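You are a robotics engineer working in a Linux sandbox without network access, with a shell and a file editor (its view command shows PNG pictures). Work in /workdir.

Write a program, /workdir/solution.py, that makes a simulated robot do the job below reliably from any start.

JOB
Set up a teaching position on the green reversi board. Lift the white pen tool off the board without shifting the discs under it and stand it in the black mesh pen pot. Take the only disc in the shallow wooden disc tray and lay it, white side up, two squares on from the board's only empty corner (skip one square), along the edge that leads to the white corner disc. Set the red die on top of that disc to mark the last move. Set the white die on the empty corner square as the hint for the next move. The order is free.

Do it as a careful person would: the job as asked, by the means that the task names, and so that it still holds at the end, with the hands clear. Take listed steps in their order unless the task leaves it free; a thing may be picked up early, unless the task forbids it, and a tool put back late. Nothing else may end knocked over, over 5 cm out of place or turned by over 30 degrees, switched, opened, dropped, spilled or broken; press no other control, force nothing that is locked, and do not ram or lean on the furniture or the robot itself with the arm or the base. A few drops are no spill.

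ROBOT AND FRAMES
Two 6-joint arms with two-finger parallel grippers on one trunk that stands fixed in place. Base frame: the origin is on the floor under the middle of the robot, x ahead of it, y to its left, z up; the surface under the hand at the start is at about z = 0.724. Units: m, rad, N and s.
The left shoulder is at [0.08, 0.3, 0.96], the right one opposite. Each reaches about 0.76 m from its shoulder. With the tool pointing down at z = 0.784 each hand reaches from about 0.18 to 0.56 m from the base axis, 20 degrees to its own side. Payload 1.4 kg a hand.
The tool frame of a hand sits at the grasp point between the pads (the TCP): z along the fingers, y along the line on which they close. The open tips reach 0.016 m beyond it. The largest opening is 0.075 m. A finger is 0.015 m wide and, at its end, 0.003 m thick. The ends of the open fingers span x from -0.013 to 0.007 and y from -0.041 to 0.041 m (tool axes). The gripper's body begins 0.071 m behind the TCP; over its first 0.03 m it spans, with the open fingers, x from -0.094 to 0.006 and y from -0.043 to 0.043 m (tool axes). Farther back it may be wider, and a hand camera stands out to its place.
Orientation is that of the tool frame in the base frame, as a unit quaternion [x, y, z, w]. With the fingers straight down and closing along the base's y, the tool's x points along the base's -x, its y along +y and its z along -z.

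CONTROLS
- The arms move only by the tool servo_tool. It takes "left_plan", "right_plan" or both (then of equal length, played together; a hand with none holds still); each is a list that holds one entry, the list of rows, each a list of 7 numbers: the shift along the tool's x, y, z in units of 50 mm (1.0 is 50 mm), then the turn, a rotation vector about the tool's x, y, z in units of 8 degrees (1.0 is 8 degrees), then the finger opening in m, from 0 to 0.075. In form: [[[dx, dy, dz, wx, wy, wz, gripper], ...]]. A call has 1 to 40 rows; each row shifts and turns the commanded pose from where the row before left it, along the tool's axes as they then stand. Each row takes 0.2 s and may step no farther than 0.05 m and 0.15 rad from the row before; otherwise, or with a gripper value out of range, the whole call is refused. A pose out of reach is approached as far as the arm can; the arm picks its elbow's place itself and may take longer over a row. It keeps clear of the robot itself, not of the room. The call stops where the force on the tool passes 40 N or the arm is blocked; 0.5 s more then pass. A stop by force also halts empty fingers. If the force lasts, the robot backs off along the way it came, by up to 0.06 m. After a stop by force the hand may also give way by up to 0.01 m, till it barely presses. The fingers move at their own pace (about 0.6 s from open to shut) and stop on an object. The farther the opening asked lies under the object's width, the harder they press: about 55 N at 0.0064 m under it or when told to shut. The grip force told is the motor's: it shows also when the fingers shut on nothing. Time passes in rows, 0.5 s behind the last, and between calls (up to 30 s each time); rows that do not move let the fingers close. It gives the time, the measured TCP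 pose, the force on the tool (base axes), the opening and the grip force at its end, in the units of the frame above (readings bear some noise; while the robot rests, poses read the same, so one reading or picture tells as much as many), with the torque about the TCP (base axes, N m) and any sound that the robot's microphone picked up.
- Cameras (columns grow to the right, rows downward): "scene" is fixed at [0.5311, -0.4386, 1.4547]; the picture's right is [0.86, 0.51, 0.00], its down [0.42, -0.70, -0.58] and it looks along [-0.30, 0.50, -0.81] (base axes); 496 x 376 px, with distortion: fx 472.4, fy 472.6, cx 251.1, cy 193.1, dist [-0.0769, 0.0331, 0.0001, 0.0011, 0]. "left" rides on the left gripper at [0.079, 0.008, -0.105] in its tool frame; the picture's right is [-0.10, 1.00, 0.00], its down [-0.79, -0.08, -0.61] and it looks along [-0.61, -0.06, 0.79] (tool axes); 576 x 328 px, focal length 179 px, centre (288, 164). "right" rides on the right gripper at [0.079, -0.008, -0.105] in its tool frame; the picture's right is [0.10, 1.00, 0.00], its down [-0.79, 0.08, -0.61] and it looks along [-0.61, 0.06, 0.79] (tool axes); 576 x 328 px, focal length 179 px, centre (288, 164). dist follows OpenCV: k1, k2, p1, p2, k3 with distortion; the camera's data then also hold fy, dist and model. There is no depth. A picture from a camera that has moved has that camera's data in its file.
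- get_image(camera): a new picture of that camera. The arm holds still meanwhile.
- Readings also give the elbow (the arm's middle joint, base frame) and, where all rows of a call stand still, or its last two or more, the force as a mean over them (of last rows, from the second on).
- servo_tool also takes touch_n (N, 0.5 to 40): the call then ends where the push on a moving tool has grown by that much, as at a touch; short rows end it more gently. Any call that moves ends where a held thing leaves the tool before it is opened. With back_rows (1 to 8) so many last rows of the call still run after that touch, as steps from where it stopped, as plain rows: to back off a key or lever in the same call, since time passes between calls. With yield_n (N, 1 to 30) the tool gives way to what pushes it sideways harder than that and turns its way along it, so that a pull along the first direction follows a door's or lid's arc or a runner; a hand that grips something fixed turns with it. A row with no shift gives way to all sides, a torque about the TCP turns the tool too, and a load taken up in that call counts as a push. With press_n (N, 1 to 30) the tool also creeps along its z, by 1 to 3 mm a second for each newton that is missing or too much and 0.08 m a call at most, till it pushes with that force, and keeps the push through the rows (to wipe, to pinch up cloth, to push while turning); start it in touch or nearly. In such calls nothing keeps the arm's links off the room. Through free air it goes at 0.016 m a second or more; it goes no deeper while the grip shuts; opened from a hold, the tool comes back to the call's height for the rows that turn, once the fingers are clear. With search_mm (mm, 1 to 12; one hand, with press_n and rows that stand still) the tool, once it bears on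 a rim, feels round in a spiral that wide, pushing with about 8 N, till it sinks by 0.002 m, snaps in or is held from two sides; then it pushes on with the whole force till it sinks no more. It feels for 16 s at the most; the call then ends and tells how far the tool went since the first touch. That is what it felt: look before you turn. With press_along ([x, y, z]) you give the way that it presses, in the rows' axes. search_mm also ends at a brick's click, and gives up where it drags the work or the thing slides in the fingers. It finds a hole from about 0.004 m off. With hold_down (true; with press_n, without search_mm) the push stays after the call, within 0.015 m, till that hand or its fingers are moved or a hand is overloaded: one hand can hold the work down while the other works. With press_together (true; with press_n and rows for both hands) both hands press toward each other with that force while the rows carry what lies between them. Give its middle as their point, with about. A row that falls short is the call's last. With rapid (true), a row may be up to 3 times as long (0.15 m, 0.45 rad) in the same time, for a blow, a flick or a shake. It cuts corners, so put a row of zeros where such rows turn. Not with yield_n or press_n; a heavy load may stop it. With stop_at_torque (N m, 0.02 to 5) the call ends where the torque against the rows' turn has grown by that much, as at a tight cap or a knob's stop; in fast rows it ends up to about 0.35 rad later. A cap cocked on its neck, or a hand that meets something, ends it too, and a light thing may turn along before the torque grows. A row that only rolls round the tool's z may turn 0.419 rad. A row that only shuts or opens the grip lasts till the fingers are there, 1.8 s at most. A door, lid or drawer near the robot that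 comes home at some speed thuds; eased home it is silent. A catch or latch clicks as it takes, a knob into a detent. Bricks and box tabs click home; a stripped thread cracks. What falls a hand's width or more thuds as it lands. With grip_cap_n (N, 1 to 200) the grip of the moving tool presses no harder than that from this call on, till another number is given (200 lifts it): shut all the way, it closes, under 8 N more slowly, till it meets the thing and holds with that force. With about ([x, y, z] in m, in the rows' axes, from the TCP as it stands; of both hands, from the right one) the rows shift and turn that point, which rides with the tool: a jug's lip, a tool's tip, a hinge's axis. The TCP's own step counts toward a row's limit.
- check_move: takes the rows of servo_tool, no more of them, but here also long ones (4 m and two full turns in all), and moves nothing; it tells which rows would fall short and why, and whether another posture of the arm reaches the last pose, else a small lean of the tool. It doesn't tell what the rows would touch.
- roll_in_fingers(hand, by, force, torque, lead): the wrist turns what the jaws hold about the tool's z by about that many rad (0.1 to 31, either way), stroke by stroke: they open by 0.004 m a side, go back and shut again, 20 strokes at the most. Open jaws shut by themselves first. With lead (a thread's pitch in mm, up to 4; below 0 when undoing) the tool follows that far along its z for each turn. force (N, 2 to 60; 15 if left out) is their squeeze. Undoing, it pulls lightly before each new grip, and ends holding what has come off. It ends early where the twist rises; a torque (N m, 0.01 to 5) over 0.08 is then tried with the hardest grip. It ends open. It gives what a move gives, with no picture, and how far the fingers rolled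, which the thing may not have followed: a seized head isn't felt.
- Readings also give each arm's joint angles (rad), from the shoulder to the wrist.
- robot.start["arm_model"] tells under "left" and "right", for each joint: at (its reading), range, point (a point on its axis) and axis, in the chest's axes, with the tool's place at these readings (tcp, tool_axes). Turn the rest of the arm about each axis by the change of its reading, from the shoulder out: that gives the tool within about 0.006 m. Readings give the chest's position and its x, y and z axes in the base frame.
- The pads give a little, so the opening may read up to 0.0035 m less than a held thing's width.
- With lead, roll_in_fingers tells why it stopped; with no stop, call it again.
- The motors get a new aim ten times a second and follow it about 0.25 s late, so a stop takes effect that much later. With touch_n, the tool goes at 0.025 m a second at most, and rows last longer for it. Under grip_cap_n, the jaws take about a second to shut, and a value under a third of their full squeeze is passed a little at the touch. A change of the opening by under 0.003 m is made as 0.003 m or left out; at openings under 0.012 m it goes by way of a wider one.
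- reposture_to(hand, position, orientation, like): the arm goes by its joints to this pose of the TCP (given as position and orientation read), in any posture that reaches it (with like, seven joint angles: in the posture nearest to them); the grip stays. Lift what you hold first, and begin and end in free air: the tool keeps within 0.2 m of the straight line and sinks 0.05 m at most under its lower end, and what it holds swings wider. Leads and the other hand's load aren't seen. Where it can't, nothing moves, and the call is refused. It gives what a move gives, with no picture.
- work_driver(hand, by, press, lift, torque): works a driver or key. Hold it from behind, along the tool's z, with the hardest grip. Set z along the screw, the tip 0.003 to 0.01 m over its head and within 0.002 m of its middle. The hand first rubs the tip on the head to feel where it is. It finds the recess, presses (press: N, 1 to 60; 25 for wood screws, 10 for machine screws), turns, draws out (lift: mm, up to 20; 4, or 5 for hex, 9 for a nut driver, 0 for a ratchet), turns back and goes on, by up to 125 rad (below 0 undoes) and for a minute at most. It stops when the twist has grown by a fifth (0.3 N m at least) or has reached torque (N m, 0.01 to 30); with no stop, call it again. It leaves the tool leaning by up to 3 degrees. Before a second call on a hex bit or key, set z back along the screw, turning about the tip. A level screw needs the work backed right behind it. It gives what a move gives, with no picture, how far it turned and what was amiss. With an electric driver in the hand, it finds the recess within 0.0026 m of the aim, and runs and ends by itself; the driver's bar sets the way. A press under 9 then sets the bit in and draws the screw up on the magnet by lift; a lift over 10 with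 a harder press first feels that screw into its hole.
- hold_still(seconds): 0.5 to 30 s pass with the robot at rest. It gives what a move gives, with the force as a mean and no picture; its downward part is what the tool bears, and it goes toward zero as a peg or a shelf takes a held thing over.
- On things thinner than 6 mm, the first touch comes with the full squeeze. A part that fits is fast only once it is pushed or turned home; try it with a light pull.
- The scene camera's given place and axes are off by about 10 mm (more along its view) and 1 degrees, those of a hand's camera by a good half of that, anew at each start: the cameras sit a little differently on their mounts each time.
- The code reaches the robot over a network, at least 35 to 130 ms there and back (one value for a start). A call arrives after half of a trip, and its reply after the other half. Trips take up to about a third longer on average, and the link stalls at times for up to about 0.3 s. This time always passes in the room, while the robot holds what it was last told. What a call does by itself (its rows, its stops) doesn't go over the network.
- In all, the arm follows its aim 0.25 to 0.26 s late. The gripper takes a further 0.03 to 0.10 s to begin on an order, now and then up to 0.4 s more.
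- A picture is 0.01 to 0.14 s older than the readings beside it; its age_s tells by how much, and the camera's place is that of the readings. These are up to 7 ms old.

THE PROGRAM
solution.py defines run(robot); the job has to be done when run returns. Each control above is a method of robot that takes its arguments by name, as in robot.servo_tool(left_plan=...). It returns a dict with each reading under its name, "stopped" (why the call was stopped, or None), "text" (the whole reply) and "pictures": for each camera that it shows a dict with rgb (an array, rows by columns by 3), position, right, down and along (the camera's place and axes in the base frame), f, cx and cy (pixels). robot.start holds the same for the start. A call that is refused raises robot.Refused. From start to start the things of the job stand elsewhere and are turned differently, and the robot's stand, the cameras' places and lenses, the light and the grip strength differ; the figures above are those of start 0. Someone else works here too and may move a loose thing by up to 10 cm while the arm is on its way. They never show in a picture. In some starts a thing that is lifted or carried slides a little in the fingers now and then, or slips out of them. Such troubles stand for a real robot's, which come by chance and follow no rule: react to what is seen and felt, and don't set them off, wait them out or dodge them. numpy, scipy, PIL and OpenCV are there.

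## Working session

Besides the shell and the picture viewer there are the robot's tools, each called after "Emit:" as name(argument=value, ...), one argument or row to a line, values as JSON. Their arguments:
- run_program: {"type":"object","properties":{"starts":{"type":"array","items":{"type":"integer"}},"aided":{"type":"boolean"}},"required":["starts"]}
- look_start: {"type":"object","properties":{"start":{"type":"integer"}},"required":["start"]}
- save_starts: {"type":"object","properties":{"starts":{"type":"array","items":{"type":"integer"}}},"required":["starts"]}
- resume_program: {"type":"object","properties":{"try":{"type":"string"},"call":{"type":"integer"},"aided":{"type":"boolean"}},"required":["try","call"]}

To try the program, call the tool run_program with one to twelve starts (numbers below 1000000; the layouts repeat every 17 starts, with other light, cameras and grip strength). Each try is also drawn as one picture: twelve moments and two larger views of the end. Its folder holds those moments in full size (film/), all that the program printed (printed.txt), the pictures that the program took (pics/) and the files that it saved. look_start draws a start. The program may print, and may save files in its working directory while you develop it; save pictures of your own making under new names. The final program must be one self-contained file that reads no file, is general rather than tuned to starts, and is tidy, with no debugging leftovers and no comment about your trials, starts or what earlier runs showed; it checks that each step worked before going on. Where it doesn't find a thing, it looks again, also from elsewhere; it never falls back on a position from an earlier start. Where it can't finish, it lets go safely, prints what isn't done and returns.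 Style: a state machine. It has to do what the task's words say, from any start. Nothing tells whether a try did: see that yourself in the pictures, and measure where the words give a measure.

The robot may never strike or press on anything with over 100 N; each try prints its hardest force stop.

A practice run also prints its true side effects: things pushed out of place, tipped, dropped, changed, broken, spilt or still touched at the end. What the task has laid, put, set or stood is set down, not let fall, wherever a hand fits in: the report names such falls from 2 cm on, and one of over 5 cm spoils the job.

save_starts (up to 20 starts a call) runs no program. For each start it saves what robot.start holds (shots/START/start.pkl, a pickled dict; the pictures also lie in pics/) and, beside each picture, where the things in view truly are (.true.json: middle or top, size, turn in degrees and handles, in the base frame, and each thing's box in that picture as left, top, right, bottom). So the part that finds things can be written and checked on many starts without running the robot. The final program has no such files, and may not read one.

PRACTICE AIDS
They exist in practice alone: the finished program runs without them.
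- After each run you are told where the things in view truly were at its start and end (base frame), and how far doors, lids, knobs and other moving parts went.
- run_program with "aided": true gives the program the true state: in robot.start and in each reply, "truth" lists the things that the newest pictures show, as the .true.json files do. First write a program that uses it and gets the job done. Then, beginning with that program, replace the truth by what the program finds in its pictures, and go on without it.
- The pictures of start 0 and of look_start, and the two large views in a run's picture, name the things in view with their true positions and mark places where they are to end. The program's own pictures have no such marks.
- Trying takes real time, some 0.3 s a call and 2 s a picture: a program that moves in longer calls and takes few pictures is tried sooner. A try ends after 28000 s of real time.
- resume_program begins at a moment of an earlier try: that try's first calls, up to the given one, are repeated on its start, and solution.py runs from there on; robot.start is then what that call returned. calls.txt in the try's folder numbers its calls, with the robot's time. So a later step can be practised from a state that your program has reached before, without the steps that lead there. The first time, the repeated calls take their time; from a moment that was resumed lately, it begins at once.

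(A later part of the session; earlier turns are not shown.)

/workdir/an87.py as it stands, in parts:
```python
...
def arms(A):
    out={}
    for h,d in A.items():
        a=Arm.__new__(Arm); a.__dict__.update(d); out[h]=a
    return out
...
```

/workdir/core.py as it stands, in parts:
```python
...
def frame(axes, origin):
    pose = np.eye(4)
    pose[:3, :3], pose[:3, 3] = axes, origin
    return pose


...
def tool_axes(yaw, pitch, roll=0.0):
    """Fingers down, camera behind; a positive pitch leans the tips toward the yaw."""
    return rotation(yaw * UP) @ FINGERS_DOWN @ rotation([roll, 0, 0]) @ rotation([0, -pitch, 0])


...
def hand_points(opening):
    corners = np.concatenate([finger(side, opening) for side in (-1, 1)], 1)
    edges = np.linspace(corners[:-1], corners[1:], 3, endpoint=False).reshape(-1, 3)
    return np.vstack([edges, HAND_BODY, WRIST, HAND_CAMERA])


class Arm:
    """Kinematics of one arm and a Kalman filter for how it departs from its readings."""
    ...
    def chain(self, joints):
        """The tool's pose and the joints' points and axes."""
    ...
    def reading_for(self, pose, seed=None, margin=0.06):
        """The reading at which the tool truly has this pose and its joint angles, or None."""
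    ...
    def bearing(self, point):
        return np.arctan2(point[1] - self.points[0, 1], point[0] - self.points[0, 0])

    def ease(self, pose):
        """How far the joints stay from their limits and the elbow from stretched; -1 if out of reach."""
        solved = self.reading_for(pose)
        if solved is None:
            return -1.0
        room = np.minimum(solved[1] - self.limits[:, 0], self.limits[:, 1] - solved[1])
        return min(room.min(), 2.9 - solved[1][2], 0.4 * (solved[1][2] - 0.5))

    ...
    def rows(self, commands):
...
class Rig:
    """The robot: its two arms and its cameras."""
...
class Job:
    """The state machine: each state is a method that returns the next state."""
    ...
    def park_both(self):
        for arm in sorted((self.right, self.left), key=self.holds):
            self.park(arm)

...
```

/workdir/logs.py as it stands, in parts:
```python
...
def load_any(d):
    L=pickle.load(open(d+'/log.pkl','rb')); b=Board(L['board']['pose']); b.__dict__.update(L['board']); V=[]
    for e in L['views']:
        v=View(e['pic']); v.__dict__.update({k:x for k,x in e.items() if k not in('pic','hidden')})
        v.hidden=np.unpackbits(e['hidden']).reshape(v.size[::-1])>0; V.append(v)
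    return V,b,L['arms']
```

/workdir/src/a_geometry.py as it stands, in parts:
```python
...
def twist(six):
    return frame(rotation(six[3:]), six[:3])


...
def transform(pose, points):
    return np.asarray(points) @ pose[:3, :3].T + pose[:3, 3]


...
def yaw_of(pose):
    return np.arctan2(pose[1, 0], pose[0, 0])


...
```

Emit:
run_program(
  starts=[2113,2114,2115,2116,2117,2118,2119,2120,2121,2122],
  aided=true,
)

```text
start 2113: the program ran to its end; ended at 417 s after 212 calls; force stops 0; side effects: none; picture: runs/038_start2113/film.png
truly, at the start (base frame, m): pen tool middle [0.469, -0.211, 0.76], turned -90.0 degrees; pen pot top [0.53, 0.29, 0.728], turned -90.0 degrees; reversi disc middle [0.44, 0.15, 0.733], turned -90.0 degrees; board square a six top [0.507, -0.043, 0.748], turned -90.0 degrees; dice middle [0.421, 0.031, 0.732], turned -73.0 degrees; dice middle [0.521, 0.155, 0.732], turned 110.0 degrees; board square a eight top [0.423, -0.043, 0.748], turned -90.0 degrees; disc tray middle [0.44, 0.15, 0.733], turned -90.0 degrees; pencil middle [0.547, 0.29, 0.801], turned -90.0 degrees; pen pot middle [0.53, 0.29, 0.773], turned -90.0 degrees; reversi disc middle [0.425, -0.339, 0.751], turned 88.0 degrees; reversi disc middle [0.424, -0.294, 0.751], turned 51.0 degrees; reversi disc middle [0.466, -0.339, 0.751], turned -77.0 degrees; reversi disc middle [0.421, -0.253, 0.751], turned -23.0 degrees; reversi disc middle [0.465, -0.297, 0.751], turned 14.0 degrees; reversi disc middle [0.51, -0.337, 0.751], turned -114.0 degrees
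truly, at the end (base frame, m): pen tool middle [0.419, -0.13, 0.76], turned 35.0 degrees; pen pot top [0.53, 0.29, 0.728], turned -90.0 degrees; reversi disc middle [0.507, -0.042, 0.751], turned -147.0 degrees; board square a six top [0.507, -0.043, 0.748], turned -90.0 degrees; dice middle [0.506, -0.042, 0.762], turned -37.0 degrees; dice middle [0.423, -0.043, 0.756], turned 108.0 degrees; board square a eight top [0.423, -0.043, 0.748], turned -90.0 degrees; reversi disc middle [0.425, -0.339, 0.751], turned 88.0 degrees; reversi disc middle [0.423, -0.294, 0.751], turned 51.0 degrees; reversi disc middle [0.421, -0.253, 0.751], turned -23.0 degrees; reversi disc middle [0.466, -0.34, 0.751], turned -77.0 degrees; reversi disc middle [0.465, -0.297, 0.751], turned 14.0 degrees; reversi disc middle [0.424, -0.21, 0.751], turned -60.0 degrees; reversi disc middle [0.467, -0.251, 0.751], turned -134.0 degrees; reversi disc middle [0.51, -0.337, 0.751], turned -114.0 degrees; reversi disc middle [0.507, -0.295, 0.751], turned -97.0 degrees
pen dropped in row 4
Trouble: injected drop.
Trouble: the pen is out of reach.
Trouble: the pen is out of reach.
Trouble: the pen is out of reach.
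Trouble: the pen is out of reach.
Trouble: the pen is out of reach.
Trouble: the pen is out of reach.
Not done: pen.

discs 25 largest shift 1.4 mm
shifts {}

start 2114: the program ran to its end; ended at 529 s after 274 calls; force stops 0; side effects: none; picture: runs/038_start2114/film.png
truly, at the start (base frame, m): pen tool middle [0.369, -0.211, 0.76], turned -90.0 degrees; pen pot top [0.43, 0.29, 0.728], turned -90.0 degrees; reversi disc middle [0.34, 0.15, 0.733], turned -90.0 degrees; board square a six top [0.407, -0.043, 0.748], turned -90.0 degrees; dice middle [0.443, 0.162, 0.732], turned -69.0 degrees; dice middle [0.486, 0.134, 0.732], turned 9.0 degrees; board square a eight top [0.323, -0.043, 0.748], turned -90.0 degrees; reversi disc middle [0.322, -0.129, 0.751], turned 78.0 degrees; reversi disc middle [0.365, -0.083, 0.751], turned 179.0 degrees; reversi disc middle [0.363, -0.126, 0.751], turned -70.0 degrees; reversi disc middle [0.321, -0.168, 0.751], turned -171.0 degrees; reversi disc middle [0.364, -0.17, 0.751], turned 41.0 degrees; reversi disc middle [0.407, -0.126, 0.751], turned 142.0 degrees; reversi disc middle [0.411, -0.168, 0.751], turned -144.0 degrees; reversi disc middle [0.324, -0.21, 0.751], turned -60.0 degrees; reversi disc middle [0.365, -0.209, 0.751], turned 115.0 degrees
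truly, at the end (base frame, m): pen tool middle [0.434, 0.3, 0.786], turned 171.0 degrees; pen pot top [0.43, 0.29, 0.728], turned -90.0 degrees; reversi disc middle [0.407, -0.042, 0.751], turned -157.0 degrees; board square a six top [0.407, -0.043, 0.748], turned -90.0 degrees; dice middle [0.407, -0.043, 0.762], turned -75.0 degrees; dice middle [0.325, -0.042, 0.756], turned -115.0 degrees; board square a eight top [0.323, -0.043, 0.748], turned -90.0 degrees; reversi disc middle [0.325, -0.339, 0.751], turned 88.0 degrees; reversi disc middle [0.323, -0.294, 0.751], turned 51.0 degrees; reversi disc middle [0.366, -0.34, 0.751], turned -77.0 degrees; reversi disc middle [0.365, -0.297, 0.751], turned 14.0 degrees; reversi disc middle [0.321, -0.253, 0.751], turned -23.0 degrees; reversi disc middle [0.41, -0.337, 0.751], turned -114.0 degrees; reversi disc middle [0.367, -0.251, 0.751], turned -134.0 degrees; reversi disc middle [0.407, -0.295, 0.751], turned -97.0 degrees; pencil middle [0.445, 0.283, 0.801], turned -94.0 degrees
pen dropped in row 8
Trouble: injected drop.
strays 8 [(14, [0, 4])] true {14: [-1, 5], 13: [3, -2], 21: [3, 0]}
strays 1 [(61, [-6, -13]), (3, [3, 5]), (63, [-4, 3]), (13, [4, -2]), (49, [-4, 1]), (58, [-4, -1])] true {14: [-1, 5], 13: [3, -2], 21: [3, 0]}
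The position is set up.

discs 27 largest shift 5.1 mm
shifts {14: [-1, 5, 0], 13: [3, -2, 0], 21: [3, 0, 0]}

start 2115: the program ran to its end; ended at 483 s after 244 calls; force stops 0; side effects: none; picture: runs/038_start2115/film.png
truly, at the start (base frame, m): pen tool middle [0.419, -0.261, 0.76], turned -90.0 degrees; pen pot top [0.48, 0.24, 0.728], turned -90.0 degrees; reversi disc middle [0.39, 0.1, 0.733], turned -90.0 degrees; board square a six top [0.457, -0.093, 0.748], turned -90.0 degrees; dice middle [0.384, -0.006, 0.732], turned -67.0 degrees; dice middle [0.477, -0.018, 0.732], turned -12.0 degrees; board square a eight top [0.373, -0.093, 0.748], turned -90.0 degrees; disc tray middle [0.39, 0.1, 0.733], turned -90.0 degrees; reversi disc middle [0.372, -0.179, 0.751], turned 78.0 degrees; reversi disc middle [0.415, -0.133, 0.751], turned 179.0 degrees; pencil middle [0.497, 0.24, 0.801], turned -90.0 degrees; reversi disc middle [0.413, -0.177, 0.751], turned -70.0 degrees; reversi disc middle [0.371, -0.218, 0.751], turned -171.0 degrees; reversi disc middle [0.414, -0.22, 0.751], turned 41.0 degrees; pen pot middle [0.48, 0.24, 0.773], turned -90.0 degrees; reversi disc middle [0.457, -0.176, 0.751], turned 142.0 degrees
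truly, at the end (base frame, m): pen tool middle [0.477, 0.236, 0.788], turned -31.0 degrees; pen pot top [0.48, 0.24, 0.728], turned -90.0 degrees; reversi disc middle [0.458, -0.094, 0.751], turned -22.0 degrees; board square a six top [0.457, -0.093, 0.748], turned -90.0 degrees; dice middle [0.459, -0.094, 0.762], turned -153.0 degrees; dice middle [0.372, -0.095, 0.756], turned 33.0 degrees; board square a eight top [0.373, -0.093, 0.748], turned -90.0 degrees; reversi disc middle [0.375, -0.389, 0.751], turned 88.0 degrees; reversi disc middle [0.373, -0.344, 0.751], turned 51.0 degrees; reversi disc middle [0.371, -0.303, 0.751], turned -23.0 degrees; reversi disc middle [0.416, -0.39, 0.751], turned -77.0 degrees; reversi disc middle [0.415, -0.347, 0.751], turned 14.0 degrees; reversi disc middle [0.374, -0.26, 0.751], turned -60.0 degrees; reversi disc middle [0.417, -0.301, 0.751], turned -134.0 degrees; reversi disc middle [0.46, -0.387, 0.751], turned -114.0 degrees; reversi disc middle [0.415, -0.259, 0.751], turned 115.0 degrees
Trouble: the disc isn't where it was.
pen dropped in row 3
Trouble: injected drop.
strays 8 [] true {}
The position is set up.

discs 28 largest shift 0.0 mm
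shifts {}

start 2116: the program ran to its end; ended at 822 s after 433 calls; force stops 0; side effects: none; picture: runs/038_start2116/film.png
truly, at the start (base frame, m): pen tool middle [0.419, -0.211, 0.76], turned -90.0 degrees; pen pot top [0.48, 0.29, 0.728], turned -90.0 degrees; reversi disc middle [0.39, 0.15, 0.733], turned -90.0 degrees; board square a six top [0.457, -0.043, 0.748], turned -90.0 degrees; dice middle [0.559, 0.058, 0.732], turned 116.0 degrees; dice middle [0.511, 0.206, 0.732], turned -166.0 degrees; board square a eight top [0.373, -0.043, 0.748], turned -90.0 degrees; reversi disc middle [0.372, -0.129, 0.751], turned 78.0 degrees; reversi disc middle [0.415, -0.083, 0.751], turned 179.0 degrees; reversi disc middle [0.371, -0.168, 0.751], turned -171.0 degrees; reversi disc middle [0.413, -0.127, 0.751], turned -70.0 degrees; reversi disc middle [0.414, -0.17, 0.751], turned 41.0 degrees; reversi disc middle [0.374, -0.21, 0.751], turned -60.0 degrees; reversi disc middle [0.457, -0.126, 0.751], turned 142.0 degrees; reversi disc middle [0.415, -0.209, 0.751], turned 115.0 degrees; reversi disc middle [0.461, -0.168, 0.751], turned -144.0 degrees
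truly, at the end (base frame, m): pen tool middle [0.479, 0.288, 0.788], turned -32.0 degrees; pen pot top [0.48, 0.29, 0.728], turned -90.0 degrees; reversi disc middle [0.457, -0.045, 0.751], turned -37.0 degrees; board square a six top [0.457, -0.043, 0.748], turned -90.0 degrees; dice middle [0.456, -0.046, 0.762], turned 140.0 degrees; dice middle [0.372, -0.042, 0.756], turned 73.0 degrees; board square a eight top [0.373, -0.043, 0.748], turned -90.0 degrees; reversi disc middle [0.375, -0.339, 0.751], turned 88.0 degrees; reversi disc middle [0.373, -0.294, 0.751], turned 51.0 degrees; reversi disc middle [0.416, -0.34, 0.751], turned -77.0 degrees; reversi disc middle [0.371, -0.253, 0.751], turned -23.0 degrees; reversi disc middle [0.415, -0.297, 0.751], turned 14.0 degrees; reversi disc middle [0.46, -0.337, 0.751], turned -114.0 degrees; reversi disc middle [0.417, -0.251, 0.751], turned -134.0 degrees; reversi disc middle [0.374, -0.21, 0.751], turned -60.0 degrees; pencil middle [0.496, 0.298, 0.802], turned -99.0 degrees
Trouble: the red die isn't where it was.
pen dropped in row 2
Trouble: injected drop.
Trouble: stopped in row 8 (right hand): the held thing left the tool; the commanded pose is now the measured one.
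strays 8 [(19, [7, 3]), (35, [7, 1]), (27, [5, 1])] true {19: [8, 3]}
strays 1 [(0, [42, -1]), (19, [8, 4]), (35, [7, 0]), (38, [-3, 6]), (49, [-4, -4]), (27, [5, 1]), (46, [3, -4])] true {19: [8, 3]}
strays 8 [(35, [7, 0]), (27, [6, 1])] true {}
strays 1 [(12, [48, 2]), (17, [40, -1]), (35, [7, 0]), (27, [5, 1]), (44, [4, 1])] true {}
strays 8 [(27, [6, 1]), (35, [4, 1])] true {}
strays 1 [(3, [40, 39]), (8, [44, 3]), (4, [43, -3]), (9, [42, 1]), (27, [5, 1]), (35, [4, 1])] true {35: [-3, 1]}
strays 8 [(35, [4, 1])] true {35: [-3, 1]}
strays 1 [(12, [47, 2]), (17, [39, -1]), (44, [4, 1]), (35, [4, 1]), (43, [4, 0])] true {35: [-3, 1]}
strays 8 [] true {35: [-3, 1]}
The position is set up.

discs 39 largest shift 3.2 mm
shifts {35: [-3, 1, 0]}

start 2117: the program ran to its end; ended at 440 s after 225 calls; force stops 0; side effects: none; picture: runs/038_start2117/film.png
truly, at the start (base frame, m): pen tool middle [0.369, -0.211, 0.76], turned -90.0 degrees; pen pot top [0.43, 0.29, 0.728], turned -90.0 degrees; reversi disc middle [0.34, 0.15, 0.733], turned -90.0 degrees; board square a six top [0.407, -0.043, 0.748], turned -90.0 degrees; dice middle [0.49, 0.048, 0.732], turned -94.0 degrees; dice middle [0.424, 0.053, 0.732], turned -132.0 degrees; board square a eight top [0.323, -0.043, 0.748], turned -90.0 degrees; pencil middle [0.447, 0.29, 0.801], turned -90.0 degrees; disc tray middle [0.34, 0.15, 0.733], turned -90.0 degrees; pen pot middle [0.43, 0.29, 0.773], turned -90.0 degrees; hand gel cap middle [0.558, 0.17, 0.805], turned -70.0 degrees; reversi disc middle [0.322, -0.129, 0.751], turned 78.0 degrees; reversi disc middle [0.365, -0.083, 0.751], turned 179.0 degrees; reversi disc middle [0.321, -0.168, 0.751], turned -171.0 degrees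; reversi disc middle [0.363, -0.127, 0.751], turned -70.0 degrees; hand gel bottle middle [0.558, 0.17, 0.764], turned -70.0 degrees
truly, at the end (base frame, m): pen tool middle [0.424, 0.291, 0.785], turned 29.0 degrees; pen pot top [0.43, 0.29, 0.728], turned -90.0 degrees; reversi disc middle [0.408, -0.042, 0.751], turned -156.0 degrees; board square a six top [0.407, -0.043, 0.748], turned -90.0 degrees; dice middle [0.406, -0.042, 0.762], turned -137.0 degrees; dice middle [0.322, -0.045, 0.756], turned -124.0 degrees; board square a eight top [0.323, -0.043, 0.748], turned -90.0 degrees; reversi disc middle [0.325, -0.339, 0.751], turned 88.0 degrees; reversi disc middle [0.366, -0.34, 0.751], turned -77.0 degrees; reversi disc middle [0.323, -0.294, 0.751], turned 51.0 degrees; reversi disc middle [0.365, -0.297, 0.751], turned 14.0 degrees; pencil middle [0.446, 0.287, 0.801], turned -89.0 degrees; reversi disc middle [0.321, -0.253, 0.751], turned -23.0 degrees; reversi disc middle [0.41, -0.337, 0.751], turned -114.0 degrees; reversi disc middle [0.407, -0.295, 0.751], turned -97.0 degrees; reversi disc middle [0.367, -0.251, 0.751], turned -134.0 degrees
truly, parts that move: tablet power key slides from 0 (shut) to 1 (open) mm: -0 at the start, -0 to -0 on the way, -0 at the end
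pen dropped in row 2
Trouble: injected drop.
strays 8 [] true {}
The position is set up.

discs 28 largest shift 1.4 mm
shifts {}

start 2118: the program ran to its end; ended at 845 s after 435 calls; force stops 0; side effects: none; picture: runs/038_start2118/film.png
truly, at the start (base frame, m): pen tool middle [0.419, -0.211, 0.76], turned -90.0 degrees; pen pot top [0.48, 0.29, 0.728], turned -90.0 degrees; reversi disc middle [0.39, 0.15, 0.733], turned -90.0 degrees; board square a six top [0.457, -0.043, 0.748], turned -90.0 degrees; dice middle [0.523, 0.18, 0.732], turned -104.0 degrees; dice middle [0.511, 0.22, 0.732], turned -159.0 degrees; board square a eight top [0.373, -0.043, 0.748], turned -90.0 degrees; reversi disc middle [0.372, -0.129, 0.751], turned 78.0 degrees; reversi disc middle [0.415, -0.083, 0.751], turned 179.0 degrees; reversi disc middle [0.413, -0.127, 0.751], turned -70.0 degrees; reversi disc middle [0.371, -0.168, 0.751], turned -171.0 degrees; reversi disc middle [0.414, -0.17, 0.751], turned 41.0 degrees; reversi disc middle [0.457, -0.126, 0.751], turned 142.0 degrees; reversi disc middle [0.374, -0.21, 0.751], turned -60.0 degrees; reversi disc middle [0.415, -0.209, 0.751], turned 115.0 degrees; reversi disc middle [0.461, -0.168, 0.751], turned -144.0 degrees
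truly, at the end (base frame, m): pen tool middle [0.462, 0.278, 0.791], turned -19.0 degrees; pen pot top [0.48, 0.29, 0.728], turned -90.0 degrees; reversi disc middle [0.458, -0.043, 0.751], turned -19.0 degrees; board square a six top [0.457, -0.043, 0.748], turned -90.0 degrees; dice middle [0.456, -0.042, 0.762], turned -131.0 degrees; dice middle [0.368, -0.043, 0.756], turned -168.0 degrees; board square a eight top [0.373, -0.043, 0.748], turned -90.0 degrees; reversi disc middle [0.375, -0.339, 0.751], turned 88.0 degrees; reversi disc middle [0.373, -0.294, 0.751], turned 51.0 degrees; reversi disc middle [0.416, -0.34, 0.751], turned -77.0 degrees; reversi disc middle [0.371, -0.253, 0.751], turned -23.0 degrees; reversi disc middle [0.415, -0.3, 0.751], turned 13.0 degrees; reversi disc middle [0.374, -0.21, 0.751], turned -60.0 degrees; reversi disc middle [0.418, -0.253, 0.751], turned -137.0 degrees; reversi disc middle [0.46, -0.337, 0.751], turned -114.0 degrees; reversi disc middle [0.457, -0.295, 0.751], turned -97.0 degrees
0, -4], 10: [1, -12]}
strays 8 [(14, [3, 9]), (11, [1, -8]), (5, [-6, 1]), (9, [0, -4])] true {5: [-6, 1], 14: [3, 9], 11: [1, -9], 9: [0, -4]}
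strays 1 [(3, [41, 40]), (14, [2, 8]), (11, [2, -8]), (5, [-6, 0]), (49, [-4, 1])] true {5: [-6, 1], 14: [3, 9], 11: [1, -9], 9: [0, -4]}
strays 8 [(11, [1, -8]), (5, [-6, 1]), (9, [0, -4])] true {5: [-6, 1], 11: [1, -9], 9: [0, -4]}
strays 1 [(11, [1, -9]), (38, [5, -4]), (5, [-6, 0]), (61, [-5, 1]), (30, [-4, 2]), (9, [0, -4])] true {5: [-6, 1], 11: [1, -9], 9: [0, -4]}
strays 8 [(5, [-6, 1]), (9, [0, -4])] true {5: [-6, 1], 9: [0, -4]}
strays 1 [(45, [-3, 7]), (5, [-7, 0]), (54, [5, 4]), (36, [-3, -4])] true {5: [-6, 1], 9: [0, -4]}
strays 8 [(9, [0, -4])] true {9: [0, -4]}
strays 1 [(54, [-2, 8]), (63, [-5, 1]), (58, [-3, -3]), (49, [-4, -1]), (9, [0, -4]), (45, [0, 4])] true {9: [0, -4]}
strays 8 [] true {9: [0, -3]}
The position is set up.

discs 25 largest shift 3.0 mm
shifts {9: [0, -3, 0]}

start 2119: the program ran to its end; ended at 683 s after 360 calls; force stops 0; side effects: none; picture: runs/038_start2119/film.png
truly, at the start (base frame, m): pen tool middle [0.369, -0.211, 0.76], turned -90.0 degrees; pen pot top [0.43, 0.29, 0.728], turned -90.0 degrees; reversi disc middle [0.34, 0.15, 0.733], turned -90.0 degrees; board square a six top [0.407, -0.043, 0.748], turned -90.0 degrees; dice middle [0.46, 0.186, 0.732], turned 8.0 degrees; dice middle [0.492, 0.029, 0.732], turned -72.0 degrees; board square a eight top [0.323, -0.043, 0.748], turned -90.0 degrees; pencil middle [0.447, 0.29, 0.801], turned -90.0 degrees; pen pot middle [0.43, 0.29, 0.773], turned -90.0 degrees; reversi disc middle [0.322, -0.129, 0.751], turned 78.0 degrees; disc tray middle [0.34, 0.15, 0.733], turned -90.0 degrees; reversi disc middle [0.365, -0.083, 0.751], turned 179.0 degrees; reversi disc middle [0.363, -0.127, 0.751], turned -70.0 degrees; reversi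 disc middle [0.321, -0.168, 0.751], turned -171.0 degrees; reversi disc middle [0.364, -0.17, 0.751], turned 41.0 degrees; reversi disc middle [0.407, -0.126, 0.751], turned 142.0 degrees
truly, at the end (base frame, m): pen tool middle [0.4, 0.014, 0.735], turned -2.0 degrees; pen pot top [0.43, 0.29, 0.728], turned -90.0 degrees; reversi disc middle [0.403, -0.045, 0.751], turned -154.0 degrees; board square a six top [0.407, -0.043, 0.748], turned -90.0 degrees; dice middle [0.401, -0.046, 0.762], turned -145.0 degrees; dice middle [0.322, -0.043, 0.756], turned 8.0 degrees; board square a eight top [0.323, -0.043, 0.748], turned -90.0 degrees; reversi disc middle [0.325, -0.339, 0.751], turned 88.0 degrees; reversi disc middle [0.323, -0.294, 0.751], turned 51.0 degrees; reversi disc middle [0.366, -0.34, 0.751], turned -77.0 degrees; reversi disc middle [0.365, -0.297, 0.751], turned 14.0 degrees; reversi disc middle [0.321, -0.253, 0.751], turned -23.0 degrees; reversi disc middle [0.41, -0.337, 0.751], turned -114.0 degrees; pencil middle [0.447, 0.29, 0.801], turned -90.0 degrees; reversi disc middle [0.407, -0.295, 0.751], turned -97.0 degrees; reversi disc middle [0.367, -0.251, 0.751], turned -134.0 degrees
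Trouble: the left arm fell short.
Trouble: the left arm fell short.
Trouble: the left arm fell short.
Trouble: the left arm fell short.
Trouble: the left arm fell short.
Trouble: the left arm fell short.
pen dropped in row 11
Trouble: injected drop.
Trouble: the pen is out of reach.
Trouble: the pen is out of reach.
Trouble: the pen is out of reach.
Trouble: the pen is out of reach.
Trouble: the pen is out of reach.
Trouble: the pen is out of reach.
Not done: pen.

discs 33 largest shift 0.0 mm
shifts {}

start 2120: the program ran to its end; ended at 677 s after 358 calls; force stops 0; side effects: none; picture: runs/038_start2120/film.png
truly, at the start (base frame, m): pen tool middle [0.469, -0.211, 0.76], turned -90.0 degrees; pen pot top [0.53, 0.29, 0.728], turned -90.0 degrees; reversi disc middle [0.44, 0.15, 0.733], turned -90.0 degrees; board square a six top [0.507, -0.043, 0.748], turned -90.0 degrees; dice middle [0.578, 0.157, 0.732], turned -69.0 degrees; dice middle [0.527, 0.032, 0.732], turned -105.0 degrees; board square a eight top [0.423, -0.043, 0.748], turned -90.0 degrees; reversi disc middle [0.422, -0.129, 0.751], turned 78.0 degrees; reversi disc middle [0.421, -0.168, 0.751], turned -171.0 degrees; reversi disc middle [0.465, -0.083, 0.751], turned 179.0 degrees; reversi disc middle [0.463, -0.126, 0.751], turned -70.0 degrees; reversi disc middle [0.424, -0.21, 0.751], turned -60.0 degrees; reversi disc middle [0.464, -0.17, 0.751], turned 41.0 degrees; reversi disc middle [0.507, -0.126, 0.751], turned 142.0 degrees; reversi disc middle [0.465, -0.209, 0.751], turned 115.0 degrees; reversi disc middle [0.421, -0.253, 0.751], turned -23.0 degrees
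truly, at the end (base frame, m): pen tool middle [0.531, 0.292, 0.788], turned 22.0 degrees; pen pot top [0.53, 0.29, 0.728], turned -90.0 degrees; reversi disc middle [0.512, -0.044, 0.751], turned -19.0 degrees; board square a six top [0.507, -0.043, 0.748], turned -90.0 degrees; dice middle [0.514, -0.043, 0.762], turned -127.0 degrees; dice middle [0.422, -0.044, 0.756], turned -73.0 degrees; board square a eight top [0.423, -0.043, 0.748], turned -90.0 degrees; reversi disc middle [0.425, -0.339, 0.751], turned 88.0 degrees; reversi disc middle [0.424, -0.294, 0.751], turned 51.0 degrees; reversi disc middle [0.466, -0.339, 0.751], turned -77.0 degrees; reversi disc middle [0.421, -0.253, 0.751], turned -23.0 degrees; reversi disc middle [0.465, -0.297, 0.751], turned 14.0 degrees; reversi disc middle [0.424, -0.21, 0.751], turned -60.0 degrees; reversi disc middle [0.467, -0.251, 0.751], turned -134.0 degrees; reversi disc middle [0.51, -0.337, 0.751], turned -114.0 degrees; reversi disc middle [0.507, -0.295, 0.751], turned -97.0 degrees
truly, parts that move: tablet power key slides from 0 (shut) to 1 (open) mm: -0 at the start, -0 to -0 on the way, -0 at the end
pen dropped in row 10
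Trouble: injected drop.
strays 8 [(13, [0, -11]), (14, [-1, -10]), (57, [-4, -1])] true {14: [-1, -10], 13: [-1, -11]}
strays 1 [(63, [-13, -1]), (14, [-1, -11]), (13, [0, -11]), (40, [-5, 0]), (36, [-2, 4])] true {14: [-1, -10], 13: [-1, -11]}
strays 8 [(14, [-1, -10]), (13, [2, -6]), (57, [-4, -1])] true {14: [-1, -10], 13: [2, -6]}
strays 1 [(53, [-4, -11]), (14, [-1, -10]), (13, [3, -6]), (57, [-5, 0])] true {14: [-1, -10], 13: [2, -6]}
strays 8 [(13, [2, -6]), (57, [-5, -1])] true {13: [2, -6]}
strays 1 [(53, [0, -13]), (37, [-6, 9]), (13, [3, -7]), (57, [-6, 1]), (49, [-5, 0]), (12, [-1, -4])] true {13: [2, -6]}
strays 8 [(57, [-5, -1])] true {}
The position is set up.

discs 26 largest shift 3.0 mm
shifts {}

start 2121: the program ran to its end; ended at 537 s after 295 calls; force stops 0; side effects: none; picture: runs/038_start2121/film.png
truly, at the start (base frame, m): pen tool middle [0.469, -0.261, 0.76], turned -90.0 degrees; pen pot top [0.53, 0.24, 0.728], turned -90.0 degrees; reversi disc middle [0.44, 0.1, 0.733], turned -90.0 degrees; board square a six top [0.507, -0.093, 0.748], turned -90.0 degrees; dice middle [0.572, 0.087, 0.732], turned 50.0 degrees; dice middle [0.522, 0.156, 0.732], turned -110.0 degrees; board square a eight top [0.423, -0.093, 0.748], turned -90.0 degrees; reversi disc middle [0.425, -0.389, 0.751], turned 88.0 degrees; reversi disc middle [0.423, -0.344, 0.751], turned 51.0 degrees; reversi disc middle [0.466, -0.39, 0.751], turned -77.0 degrees; reversi disc middle [0.421, -0.303, 0.751], turned -23.0 degrees; reversi disc middle [0.465, -0.347, 0.751], turned 14.0 degrees; disc tray middle [0.44, 0.1, 0.733], turned -90.0 degrees; reversi disc middle [0.424, -0.26, 0.751], turned -60.0 degrees; reversi disc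 middle [0.51, -0.387, 0.751], turned -114.0 degrees; reversi disc middle [0.467, -0.301, 0.751], turned -134.0 degrees
truly, at the end (base frame, m): pen tool middle [0.527, 0.254, 0.786], turned 19.0 degrees; pen pot top [0.532, 0.244, 0.728], turned -90.0 degrees; reversi disc middle [0.507, -0.093, 0.751], turned -26.0 degrees; board square a six top [0.507, -0.093, 0.748], turned -90.0 degrees; dice middle [0.509, -0.094, 0.762], turned 49.0 degrees; dice middle [0.422, -0.093, 0.756], turned -151.0 degrees; board square a eight top [0.423, -0.093, 0.748], turned -90.0 degrees; reversi disc middle [0.425, -0.389, 0.751], turned 88.0 degrees; reversi disc middle [0.423, -0.344, 0.751], turned 51.0 degrees; reversi disc middle [0.421, -0.303, 0.751], turned -23.0 degrees; reversi disc middle [0.424, -0.26, 0.751], turned -60.0 degrees; reversi disc middle [0.466, -0.39, 0.751], turned -77.0 degrees; reversi disc middle [0.465, -0.347, 0.751], turned 14.0 degrees; reversi disc middle [0.467, -0.301, 0.751], turned -134.0 degrees; reversi disc middle [0.421, -0.218, 0.751], turned -171.0 degrees; reversi disc middle [0.465, -0.259, 0.751], turned 115.0 degrees
pen dropped in row 6
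Trouble: injected drop.
strays 8 [] true {}
The position is set up.

discs 25 largest shift 1.0 mm
shifts {}

start 2122: the program ran to its end; ended at 532 s after 275 calls; force stops 0; side effects: none; picture: runs/038_start2122/film.png
truly, at the start (base frame, m): pen tool middle [0.419, -0.211, 0.76], turned -90.0 degrees; pen pot top [0.48, 0.29, 0.728], turned -90.0 degrees; reversi disc middle [0.39, 0.15, 0.733], turned -90.0 degrees; board square a six top [0.457, -0.043, 0.748], turned -90.0 degrees; dice middle [0.5, 0.21, 0.732], turned 30.0 degrees; dice middle [0.552, 0.176, 0.732], turned -7.0 degrees; board square a eight top [0.373, -0.043, 0.748], turned -90.0 degrees; reversi disc middle [0.375, -0.339, 0.751], turned 88.0 degrees; reversi disc middle [0.416, -0.339, 0.751], turned -77.0 degrees; reversi disc middle [0.46, -0.337, 0.751], turned -114.0 degrees; reversi disc middle [0.374, -0.294, 0.751], turned 51.0 degrees; reversi disc middle [0.415, -0.297, 0.751], turned 14.0 degrees; reversi disc middle [0.5, -0.338, 0.751], turned -151.0 degrees; reversi disc middle [0.457, -0.295, 0.751], turned -97.0 degrees; reversi disc middle [0.371, -0.253, 0.751], turned -23.0 degrees; reversi disc middle [0.497, -0.296, 0.751], turned 172.0 degrees
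truly, at the end (base frame, m): pen tool middle [0.473, 0.292, 0.785], turned 29.0 degrees; pen pot top [0.48, 0.29, 0.728], turned -90.0 degrees; reversi disc middle [0.458, -0.042, 0.751], turned -17.0 degrees; board square a six top [0.457, -0.043, 0.748], turned -90.0 degrees; dice middle [0.55, 0.287, 0.732], turned 31.0 degrees; dice middle [0.374, -0.044, 0.756], turned -107.0 degrees; board square a eight top [0.373, -0.043, 0.748], turned -90.0 degrees; reversi disc middle [0.375, -0.339, 0.751], turned 88.0 degrees; reversi disc middle [0.373, -0.294, 0.751], turned 51.0 degrees; reversi disc middle [0.416, -0.34, 0.751], turned -77.0 degrees; reversi disc middle [0.371, -0.253, 0.751], turned -23.0 degrees; reversi disc middle [0.415, -0.297, 0.751], turned 14.0 degrees; reversi disc middle [0.46, -0.337, 0.751], turned -114.0 degrees; reversi disc middle [0.417, -0.251, 0.751], turned -134.0 degrees; pencil middle [0.495, 0.285, 0.801], turned -92.0 degrees; reversi disc middle [0.374, -0.21, 0.751], turned -60.0 degrees
Trouble: the red die isn't where it was.
Trouble: the red die is out of reach.
pen dropped in row 9
Trouble: injected drop.
Trouble: the red die is out of reach.
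Trouble: the red die is out of reach.
Trouble: the red die is out of reach.
Trouble: the red die is out of reach.
Trouble: the red die is out of reach.
strays 8 [] true {}
Not done: red die.

discs 27 largest shift 1.0 mm
shifts {}
```

```bash
cd /workdir && grep -n -B7 "fell short" runs/038_start2119/trace.txt | head -50 | cut -c1-260; sed -n '/def path/,/def drag/p;/def ease/,/^$/p;/def solve/,/^$/p' src/d_arm.py
```

```text
134-== place white die cpu 24 call 121
135-   [122] t238 left 23 rows to [323.  -46.3 838.8] err [-1.  -0.1  1.5] F [0.1 1.9 1.6] open 15.3
136-   [123] look left fit True true in tool [ 0.9  0.2 11. ] tilt 1 held [ 1.   0.  12.8]
137-   [124] t240 left 3 rows to [323.1 -47.  816.2] err [0.9 0.2 0.7] F [ 0.2 -0.6  1.4] open 15.3
138-   [125] look left fit False true in tool [ 1.6 -0.1 12. ] tilt 1 held [ 1.   0.  12.8]
139-   [126] t241 left 2 rows to [322.4 -47.4 805.9] err [ 0.2 -0.1  0.8] F [1.  0.2 2. ] open 15.3
140-   [127] text ["left hand out of reach, approached as far as the arm can: row 1 (row 1: the arm would meet the robot's body; short by 0.004 m and 0.0 rad)"]
141:Trouble: the left arm fell short.
--
152-== place white die cpu 26 call 135
153-   [136] t263 right 11 rows to [ 264.5 -385.8 1016.5] err [ 1.8 -0.4  2.6] F [ 2.9 -0.2  1.9] open 75.1
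154-   [137] t269 left 23 rows to [323.2 -42.9 833.7] err [-0.6  2.9 -3.8] F [-0.1  1.5  1.7] open 15.3
155-   [138] look left fit True true in tool [ 1.5 -0.1 11.4] tilt 0 held [ 1.   0.  12.8]
156-   [139] t270 left 2 rows to [321.4 -46.3 815.5] err [-0.7  0.9  0.4] F [-0.2  0.7  1.1] open 15.3
157-   [140] look left fit False true in tool [ 1.6 -0.1 11.2] tilt 1 held [ 1.   0.  12.8]
158-   [141] text ["left hand out of reach, approached as far as the arm can: row 1 (row 1: the arm would meet the robot's body; short by 0.004 m and 0.0 rad)"]
159:Trouble: the left arm fell short.
--
166-   [147] look right fit True true in tool [ 2.1  0.5 12.3] tilt 13 held [ 1.   0.  12.8]
167-   [148] t288 right 7 rows to [ 451.2 -299.7  992.1] err [-0.1 -0.1 -1.8] F [-5.5  1.1 -2.6] open 75.1
168-   [149] look right fit True true in tool [ 2.1  0.3 12.4] tilt 13 held [ 1.   0.  12.8]
169-   [149] recognise 4 tray e[-1.   0.8  0. ] pot e[-1.2 -1.2  0. ] bottle [564.8 165.  753.8] red die e[-0.3  1.1  0.3] pen e[-3.4  0.5  0.3] disc e[-0.1 -0.   0. ] white die ? end 0.00 off [4.6, 3.3]
170-== place white die cpu 28 call 149
171-   [150] t292 right 11 rows to [ 264.1 -387.2 1016.1] err [ 1.6 -1.5  2.3] F [ 2.8 -0.1  1.8] open 75.1
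172-   [151] text ["left hand out of reach, approached as far as the arm can: row 22 (row 22: the arm would meet the robot's body; short by 0.02 m and 0.017 rad)"]
173:Trouble: the left arm fell short.
--
203-   [175] t339 left 1 rows to [498.9  31.1 775.3] err [ 1.2 -0.8  1.9] F [1.5 0.4 1.2] open 32.3
204-   [176] t340 left 1 rows to [498.   32.  773.3] err [ 0.2 -0.1  0. ] F [0.8 0.2 2.7] open 32.3
205-   [179] t346 left 6 rows to [495.9  32.8 808.9] err [-1.1  1.3 -3.8] F [-0.9  0.2 -2.7] open 15.3
206-== place white die cpu 33 call 179
207-   [180] t352 left 24 rows to [322.1 -48.6 838.5] err [ 0.4 -1.6  1.5] F [0.1 1.1 2.1] open 15.3
208-   [181] look left fit True true in tool [-0.6 -0.1 11.9] tilt 1 held [-0.1  0.  13.3]
209-   [182] text ["left hand out of reach, approached as far as the arm can: row 2 (row 2: the arm would meet the robot's body; short by 0.008 m and 0.0 rad)"]
210:Trouble: the left arm fell short.
--
221-== place white die cpu 35 call 190
222-   [191] t374 right 11 rows to [ 264.  -385.9 1015.7] err [ 1.6 -0.1  1.8] F [ 2.9 -0.7  1.3] open 75.1
223-   [192] t379 left 23 rows to [321.3 -43.8 834.7] err [-1.4  2.2 -2.6] F [-0.7  2.9  0.4] open 15.3
224-   [193] look left fit True true in tool [-0.2 -0.5 12.2] tilt 1 held [-0.1  0.  13.3]
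225-   [194] t381 left 2 rows to [321.7 -47.2 815.2] err [0.6 0.3 0.1] F [-0.5  1.6  1.3] open 15.3
226-   [195] look left fit True true in tool [ 0.1 -0.2 11.8] tilt 1 held [-0.1  0.  13.3]
227-   [196] text ["left hand out of reach, approached as far as the arm can: row 1 (row 1: the arm would meet the robot's body; short by 0.008 m and 0.0 rad)"]
228:Trouble: the left arm fell short.
--
237-   [204] look right fit True true in tool [ 0.8  0.5 13.3] tilt 12 held [-0.1  0.  13.3]
238-   [204] recognise 4 tray e[-1.  -0.1  0. ] pot e[-1.6 -1.4  0. ] bottle [565.3 165.3 753.8] red die e[-0.2  1.2  0.3] pen e[-3.4  0.2  0.3] disc e[-0.2 -0.1  0. ] white die ? end 0.00 off [4.7, 3.5]
239-== place white die cpu 37 call 204
240-   [205] t403 right 11 rows to [ 263.9 -385.7 1017.4] err [1.3 0.1 3.6] F [ 3.4 -0.6  1.7] open 75.1
241-   [206] t409 left 23 rows to [323.5 -42.8 835. ] err [ 0.9  3.  -1.9] F [-1.3  4.3  0.7] open 15.3
    def solve(self, pose, seed=None, margin=0.06):
        """Joint angles that read as this pose, or None."""
        joints = np.array(self.home if seed is None else seed)
        scale = np.array([1, 1, 1, 0.2, 0.2, 0.2])
        for _ in range(30):
            tool, points, axes = self.chain(joints)
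            miss = np.r_[pose[:3, 3] - tool[:3, 3], rotvec(pose @ inverse(tool))] * scale
            if np.linalg.norm(miss) < 3e-4:
                return joints
            rates = np.c_[np.cross(axes, tool[:3, 3] - points), axes] * scale
            step = np.linalg.solve(rates @ rates.T + 1e-4 * np.eye(6), rates @ miss)
            moved = np.clip(joints + step * min(1, 0.5 / abs(step).max()),
                            self.limits[:, 0] + margin, self.limits[:, 1] - margin)
            if abs(moved - joints).max() < 2e-4:
                break
            joints = moved
        return None

    def ease(self, pose):
        """How far the joints stay from their limits and the elbow from stretched; -1 if out of reach."""
        solved = self.reading_for(pose)
        if solved is None:
            return -1.0
        room = np.minimum(solved[1] - self.limits[:, 0], self.limits[:, 1] - solved[1])
        return min(room.min(), 2.9 - solved[1][2], 0.4 * (solved[1][2] - 0.5))

    def path(self, goals, step):
        """Readings and joint angles from here straight through these true poses, or None."""
        joints = self.solve(self.reading, self.joints, 0)
        path = [(self.reading, self.joints if joints is None else joints)]
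        for goal in goals:
            first, last = path[-1], self.reading_for(goal, path[-1][1], 0.02)
            if last is None:
                return None
            count = max(np.linalg.norm(last[0][:3, 3] - first[0][:3, 3]) / step,
                        np.linalg.norm(last[1] - first[1]) / 0.11)
            for share in np.linspace(0, 1, int(count) + 2)[1:-1]:
                joints = first[1] + share * (last[1] - first[1])
                swung = self.chain(joints)[0]
                straight = frame(swung[:3, :3], (first[0] + share * (last[0] - first[0]))[:3, 3])
                solved = self.solve(straight, joints, 0.02)
                path.append((swung, joints) if solved is None else (straight, solved))
            path.append(last)
        return path

    def climb(self, pose, height):
        """The poses that lead up to a height: straight up while the reach lasts, then toward the shoulder."""
        lift, back = (height - pose[2, 3]) * UP, -heading(self.bearing(pose[:3, 3]))
        if lift[2] <= 0:
            return []
        straight = [shifted(pose, share * lift) for share in (1, 0.8, 0.6, 0.4, 0.2)]
        slanted = [shifted(pose, lift + draw * back) for draw in np.arange(0.02, 0.15, 0.02)]
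        bend, top = (next(filter(self.reading_for, way), pose) for way in (straight, slanted))
        return [bend] if bend is straight[0] else [bend, top]

    def drag(self, joints):
```

View /workdir/runs/038_start2122/film.png

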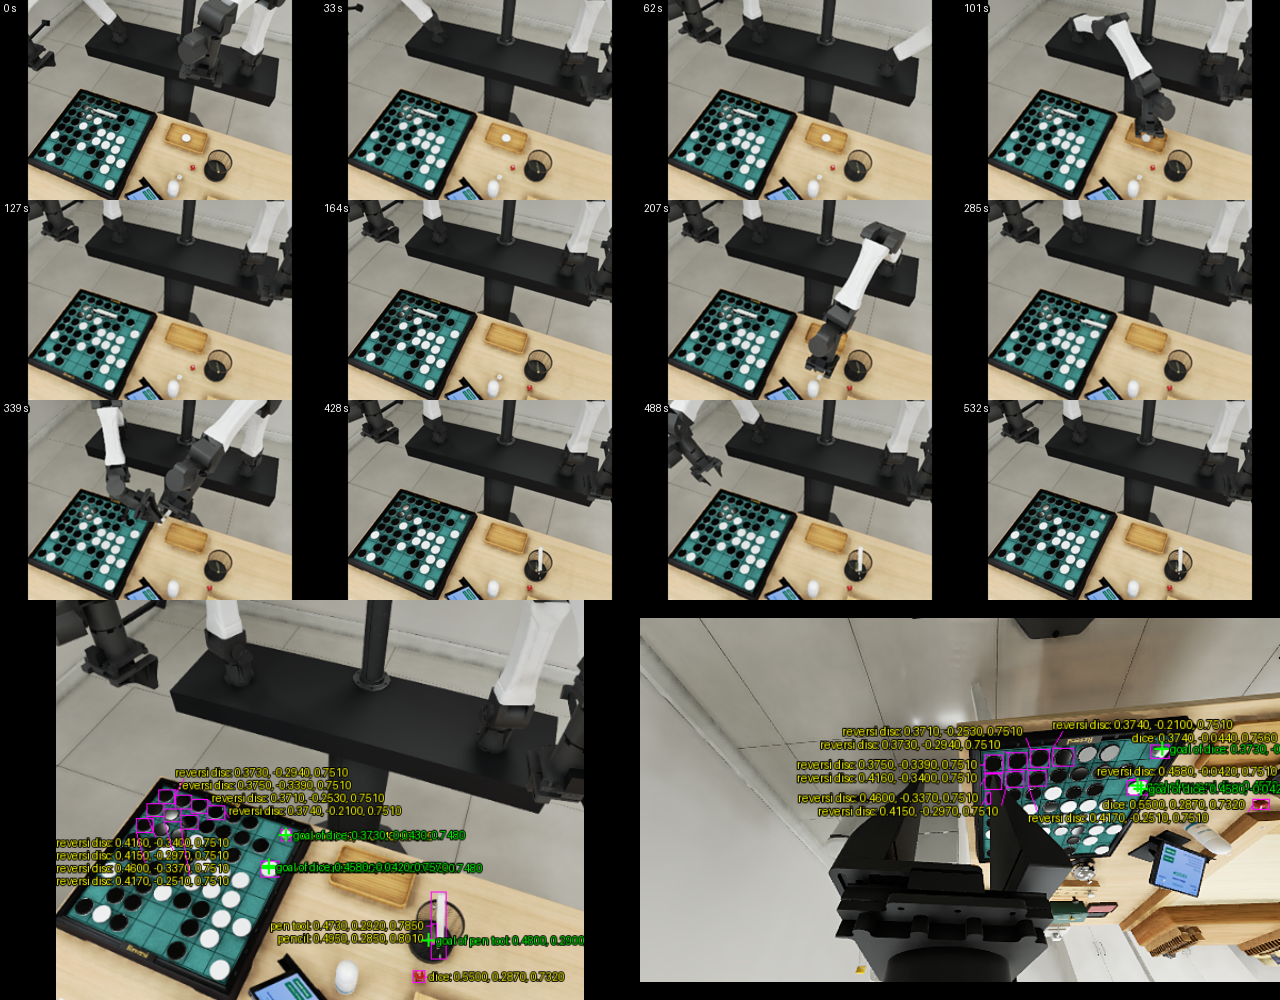

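```bash
cd /workdir && grep -h "text \[" runs/0[1-3]*/trace.txt | grep -o "(row [0-9]*: [^;]*" | sed 's/row [0-9]*//' | sort | uniq -c; grep -l "robot's body" runs/*/trace.txt; cat > an95.py <<'EOF'
from logs import *
def show(d,calls=None):
    V,b,A=load_any(d); arms={}
    for h in A:
        a=Arm.__new__(Arm); a.__dict__.update(A[h]); arms[h]=a
    for v in V:
        if v.state=='place' and v.name=='white die':
            a=arms[v.arm]; p=v.tools[v.arm][0]; r=a.reading_for(p)
            if not r: continue
            t,pts,ax=a.chain(r[1])
            print(d[-4:],v.call,v.arm,p[:3,3]*1e3,'z',p[:3,2].round(2).tolist(),'yaw %.0f'%np.degrees(yaw_of(p@twist([0,0,0,0,0,np.pi]))),'elbow',pts[2]*1e3,'w',pts[3]*1e3,pts[4]*1e3,pts[5]*1e3,'minx %.0f'%(transform(p,hand_points(0.02))[:,0].min()*1e3))
show('runs/038_start2119'); show('runs/033_start2102'); show('runs/038_start2114'); show('runs/038_start2117')
EOF
python3 an95.py
```

```text
      2 (: the arm can't take that pose from this posture
     28 (: the arm would meet the other arm
      9 (: the arm would meet the robot's body
runs/033_start2102/trace.txt
runs/038_start2119/trace.txt
2119 123 left [323.  -46.2 838.6] z [0.53, 0.07, -0.85] yaw 8 elbow [ 147.8  150.3 1174.8] w [ 257.3  -36.1 1044.6] [286.2 -85.1 983.1] [285.8 -50.  943.4] minx 167
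2119 125 left [323.  -47.  815.7] z [0.53, 0.07, -0.85] yaw 8 elbow [ 153.3  140.6 1166.3] w [ 257.9  -38.  1022.1] [286.6 -86.8 960.2] [286.2 -51.5 920.6] minx 167
2119 138 left [323.2 -43.  833.2] z [0.53, 0.08, -0.84] yaw 8 elbow [ 148.6  149.7 1174.1] w [ 256.9  -33.8 1039. ] [285.9 -82.7 977.4] [285.5 -47.4 937.8] minx 167
2119 140 left [321.4 -46.  815.1] z [0.53, 0.08, -0.85] yaw 8 elbow [ 152.6  140.4 1166.5] w [ 256.3  -38.1 1021.3] [284.6 -86.7 959.2] [284.4 -51.1 919.8] minx 166
2119 181 left [322.2 -48.2 838.5] z [0.53, 0.07, -0.84] yaw 8 elbow [ 147.6  149.  1174. ] w [ 256.3  -38.2 1044.5] [285.  -87.4 982.9] [284.8 -52.1 943.2] minx 166
2119 193 left [321.4 -43.8 834. ] z [0.53, 0.07, -0.85] yaw 8 elbow [ 148.2  149.7 1174.2] w [ 256.4  -34.8 1040.3] [285.1 -83.5 978.4] [284.7 -48.2 938.8] minx 166
2119 195 left [321.9 -47.1 814.8] z [0.53, 0.07, -0.85] yaw 8 elbow [ 152.9  140.3 1166.3] w [ 256.6  -38.1 1021.1] [285.2 -87.  959.2] [284.9 -51.6 919.7] minx 166
2119 207 left [323.4 -42.7 834.3] z [0.52, 0.08, -0.85] yaw 7 elbow [ 149.3  149.6 1173.7] w [ 258.8  -34.7 1040.7] [287.8 -83.2 978.7] [287.  -47.8 939.2] minx 168
2119 299 left [326.4 -48.1 838.8] z [0.44, 0.06, -0.9] yaw 8 elbow [ 157.4  149.2 1170.3] w [ 277.7  -37.  1049.8] [307.7 -83.3 986.7] [302.8 -49.3 946.2] minx 177
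2119 301 left [321.4 -43.7 815.2] z [0.44, 0.06, -0.9] yaw 8 elbow [ 160.5  142.7 1164.8] w [ 274.1  -35.1 1026.4] [303.5 -80.9 962.7] [298.5 -46.5 922.6] minx 172
2102 111 left [308.8 -37.2 831.3] z [0.53, 0.06, -0.85] yaw 7 elbow [ 147.6  150.  1174.6] w [ 257.7  -38.3 1048. ] [286.6 -87.7 986.7] [286.5 -52.6 946.9] minx 153
2102 133 left [308.4 -34.1 830.8] z [0.53, 0.08, -0.85] yaw 7 elbow [ 148.   149.8 1174.4] w [ 258.5  -38.3 1047.9] [287.1 -86.9 985.8] [286.7 -51.3 946.5] minx 153
2102 167 left [309.3 -34.3 833.2] z [0.43, -0.11, -0.9] yaw -13 elbow [ 151.2  164.4 1181.7] w [ 272.1  -15.  1052.1] [307.5 -67.5 997.2] [302.4 -40.9 951.6] minx 161
2102 169 left [307.2 -34.  807.4] z [0.42, -0.1, -0.9] yaw -13 elbow [ 157.3  153.8 1173.2] w [ 271.2  -17.1 1026.9] [306.  -69.2 971.1] [300.8 -42.  925.9] minx 159
2102 327 right [310.3 -39.9 834.7] z [0.3, 0.15, -0.94] yaw 26 elbow [ 150.7 -213.3 1202. ] w [ 298.8  -72.  1054.7] [342.1 -30.7 995.9] [324.3 -51.2 950.5] minx 176
2102 329 right [309.  -37.5 812.4] z [0.3, 0.16, -0.94] yaw 26 elbow [ 159.3 -203.8 1196. ] w [ 297.3  -70.5 1032.3] [340.5 -28.7 973.8] [322.9 -49.2 928.3] minx 175
2114 118 left [324.  -63.5 813.1] z [-0.18, -0.39, -0.9] yaw -114 elbow [ 192.1  163.2 1161.8] w [ 348.     1.6 1046.7] [381.9 -33.6 978.5] [346.8 -18.9 941.7] minx 257
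2114 120 left [318.8 -61.7 791.7] z [-0.19, -0.4, -0.9] yaw -115 elbow [ 195.6  159.3 1157.3] w [ 344.4    4.6 1024.8] [378.2 -30.5 956.5] [342.6 -16.1 920. ] minx 253
2117 111 left [307.9 -43.8 821. ] z [0.21, -0.14, -0.97] yaw -35 elbow [ 175.4  152.3 1164.4] w [ 315.1  -26.7 1054.7] [350.  -71.3 992.9] [333.1 -47.1 948.9] minx 187
2117 113 left [307.4 -44.  799.8] z [0.21, -0.14, -0.97] yaw -34 elbow [ 179.9  146.4 1158. ] w [ 314.8  -26.6 1033.5] [349.7 -71.3 971.7] [332.8 -47.1 927.7] minx 186
```

```bash
cd /workdir && (cat core.py; cat <<'EOF'
import pickle
def run(robot):
    rig=Rig(robot); R=np.random.default_rng(0); out=[]
    for arm in rig.arms.values():
        job=Job(robot) if not out else job
    job.park_both()
    for arm in (job.left,job.right):
        n=0
        while n<220:
            side=np.sign(arm.points[0,1])
            p=np.array([R.uniform(0.27,0.36),R.uniform(-0.13,0.08),R.uniform(0.75,0.84)])
            if side<0: p[1]=R.uniform(-0.1,0.16)
            yaw=arm.bearing(p)+R.uniform(-1.75,1.75); pitch=R.uniform(-0.6,0.8); roll=R.uniform(-0.4,0.4)
            pose=frame(tool_axes(yaw,pitch,roll),p)
            if arm.ease(pose)<0.02: continue
            path=arm.path([pose],0.06)
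            if path is None: continue
            keep=arm.command.copy(); rows=arm.rows([r for r,j in path[1:]]); arm.command=keep
            if len(rows)>40: continue
            try: r=robot.check_move(**{arm.name+'_plan':[[[float(x) for x in row] for row in rows]]})
            except robot.Refused as e: print('refused',e); continue
            n+=1; out.append((arm.name,path[-1][0],path[-1][1],arm.chain(path[-1][1])[1],len(rows),r['text'],(yaw,pitch,roll)))
    pickle.dump(out,open('body.pkl','wb'))
EOF
) > solution.py && python3 -m py_compile solution.py
```

```text
(no output)
```

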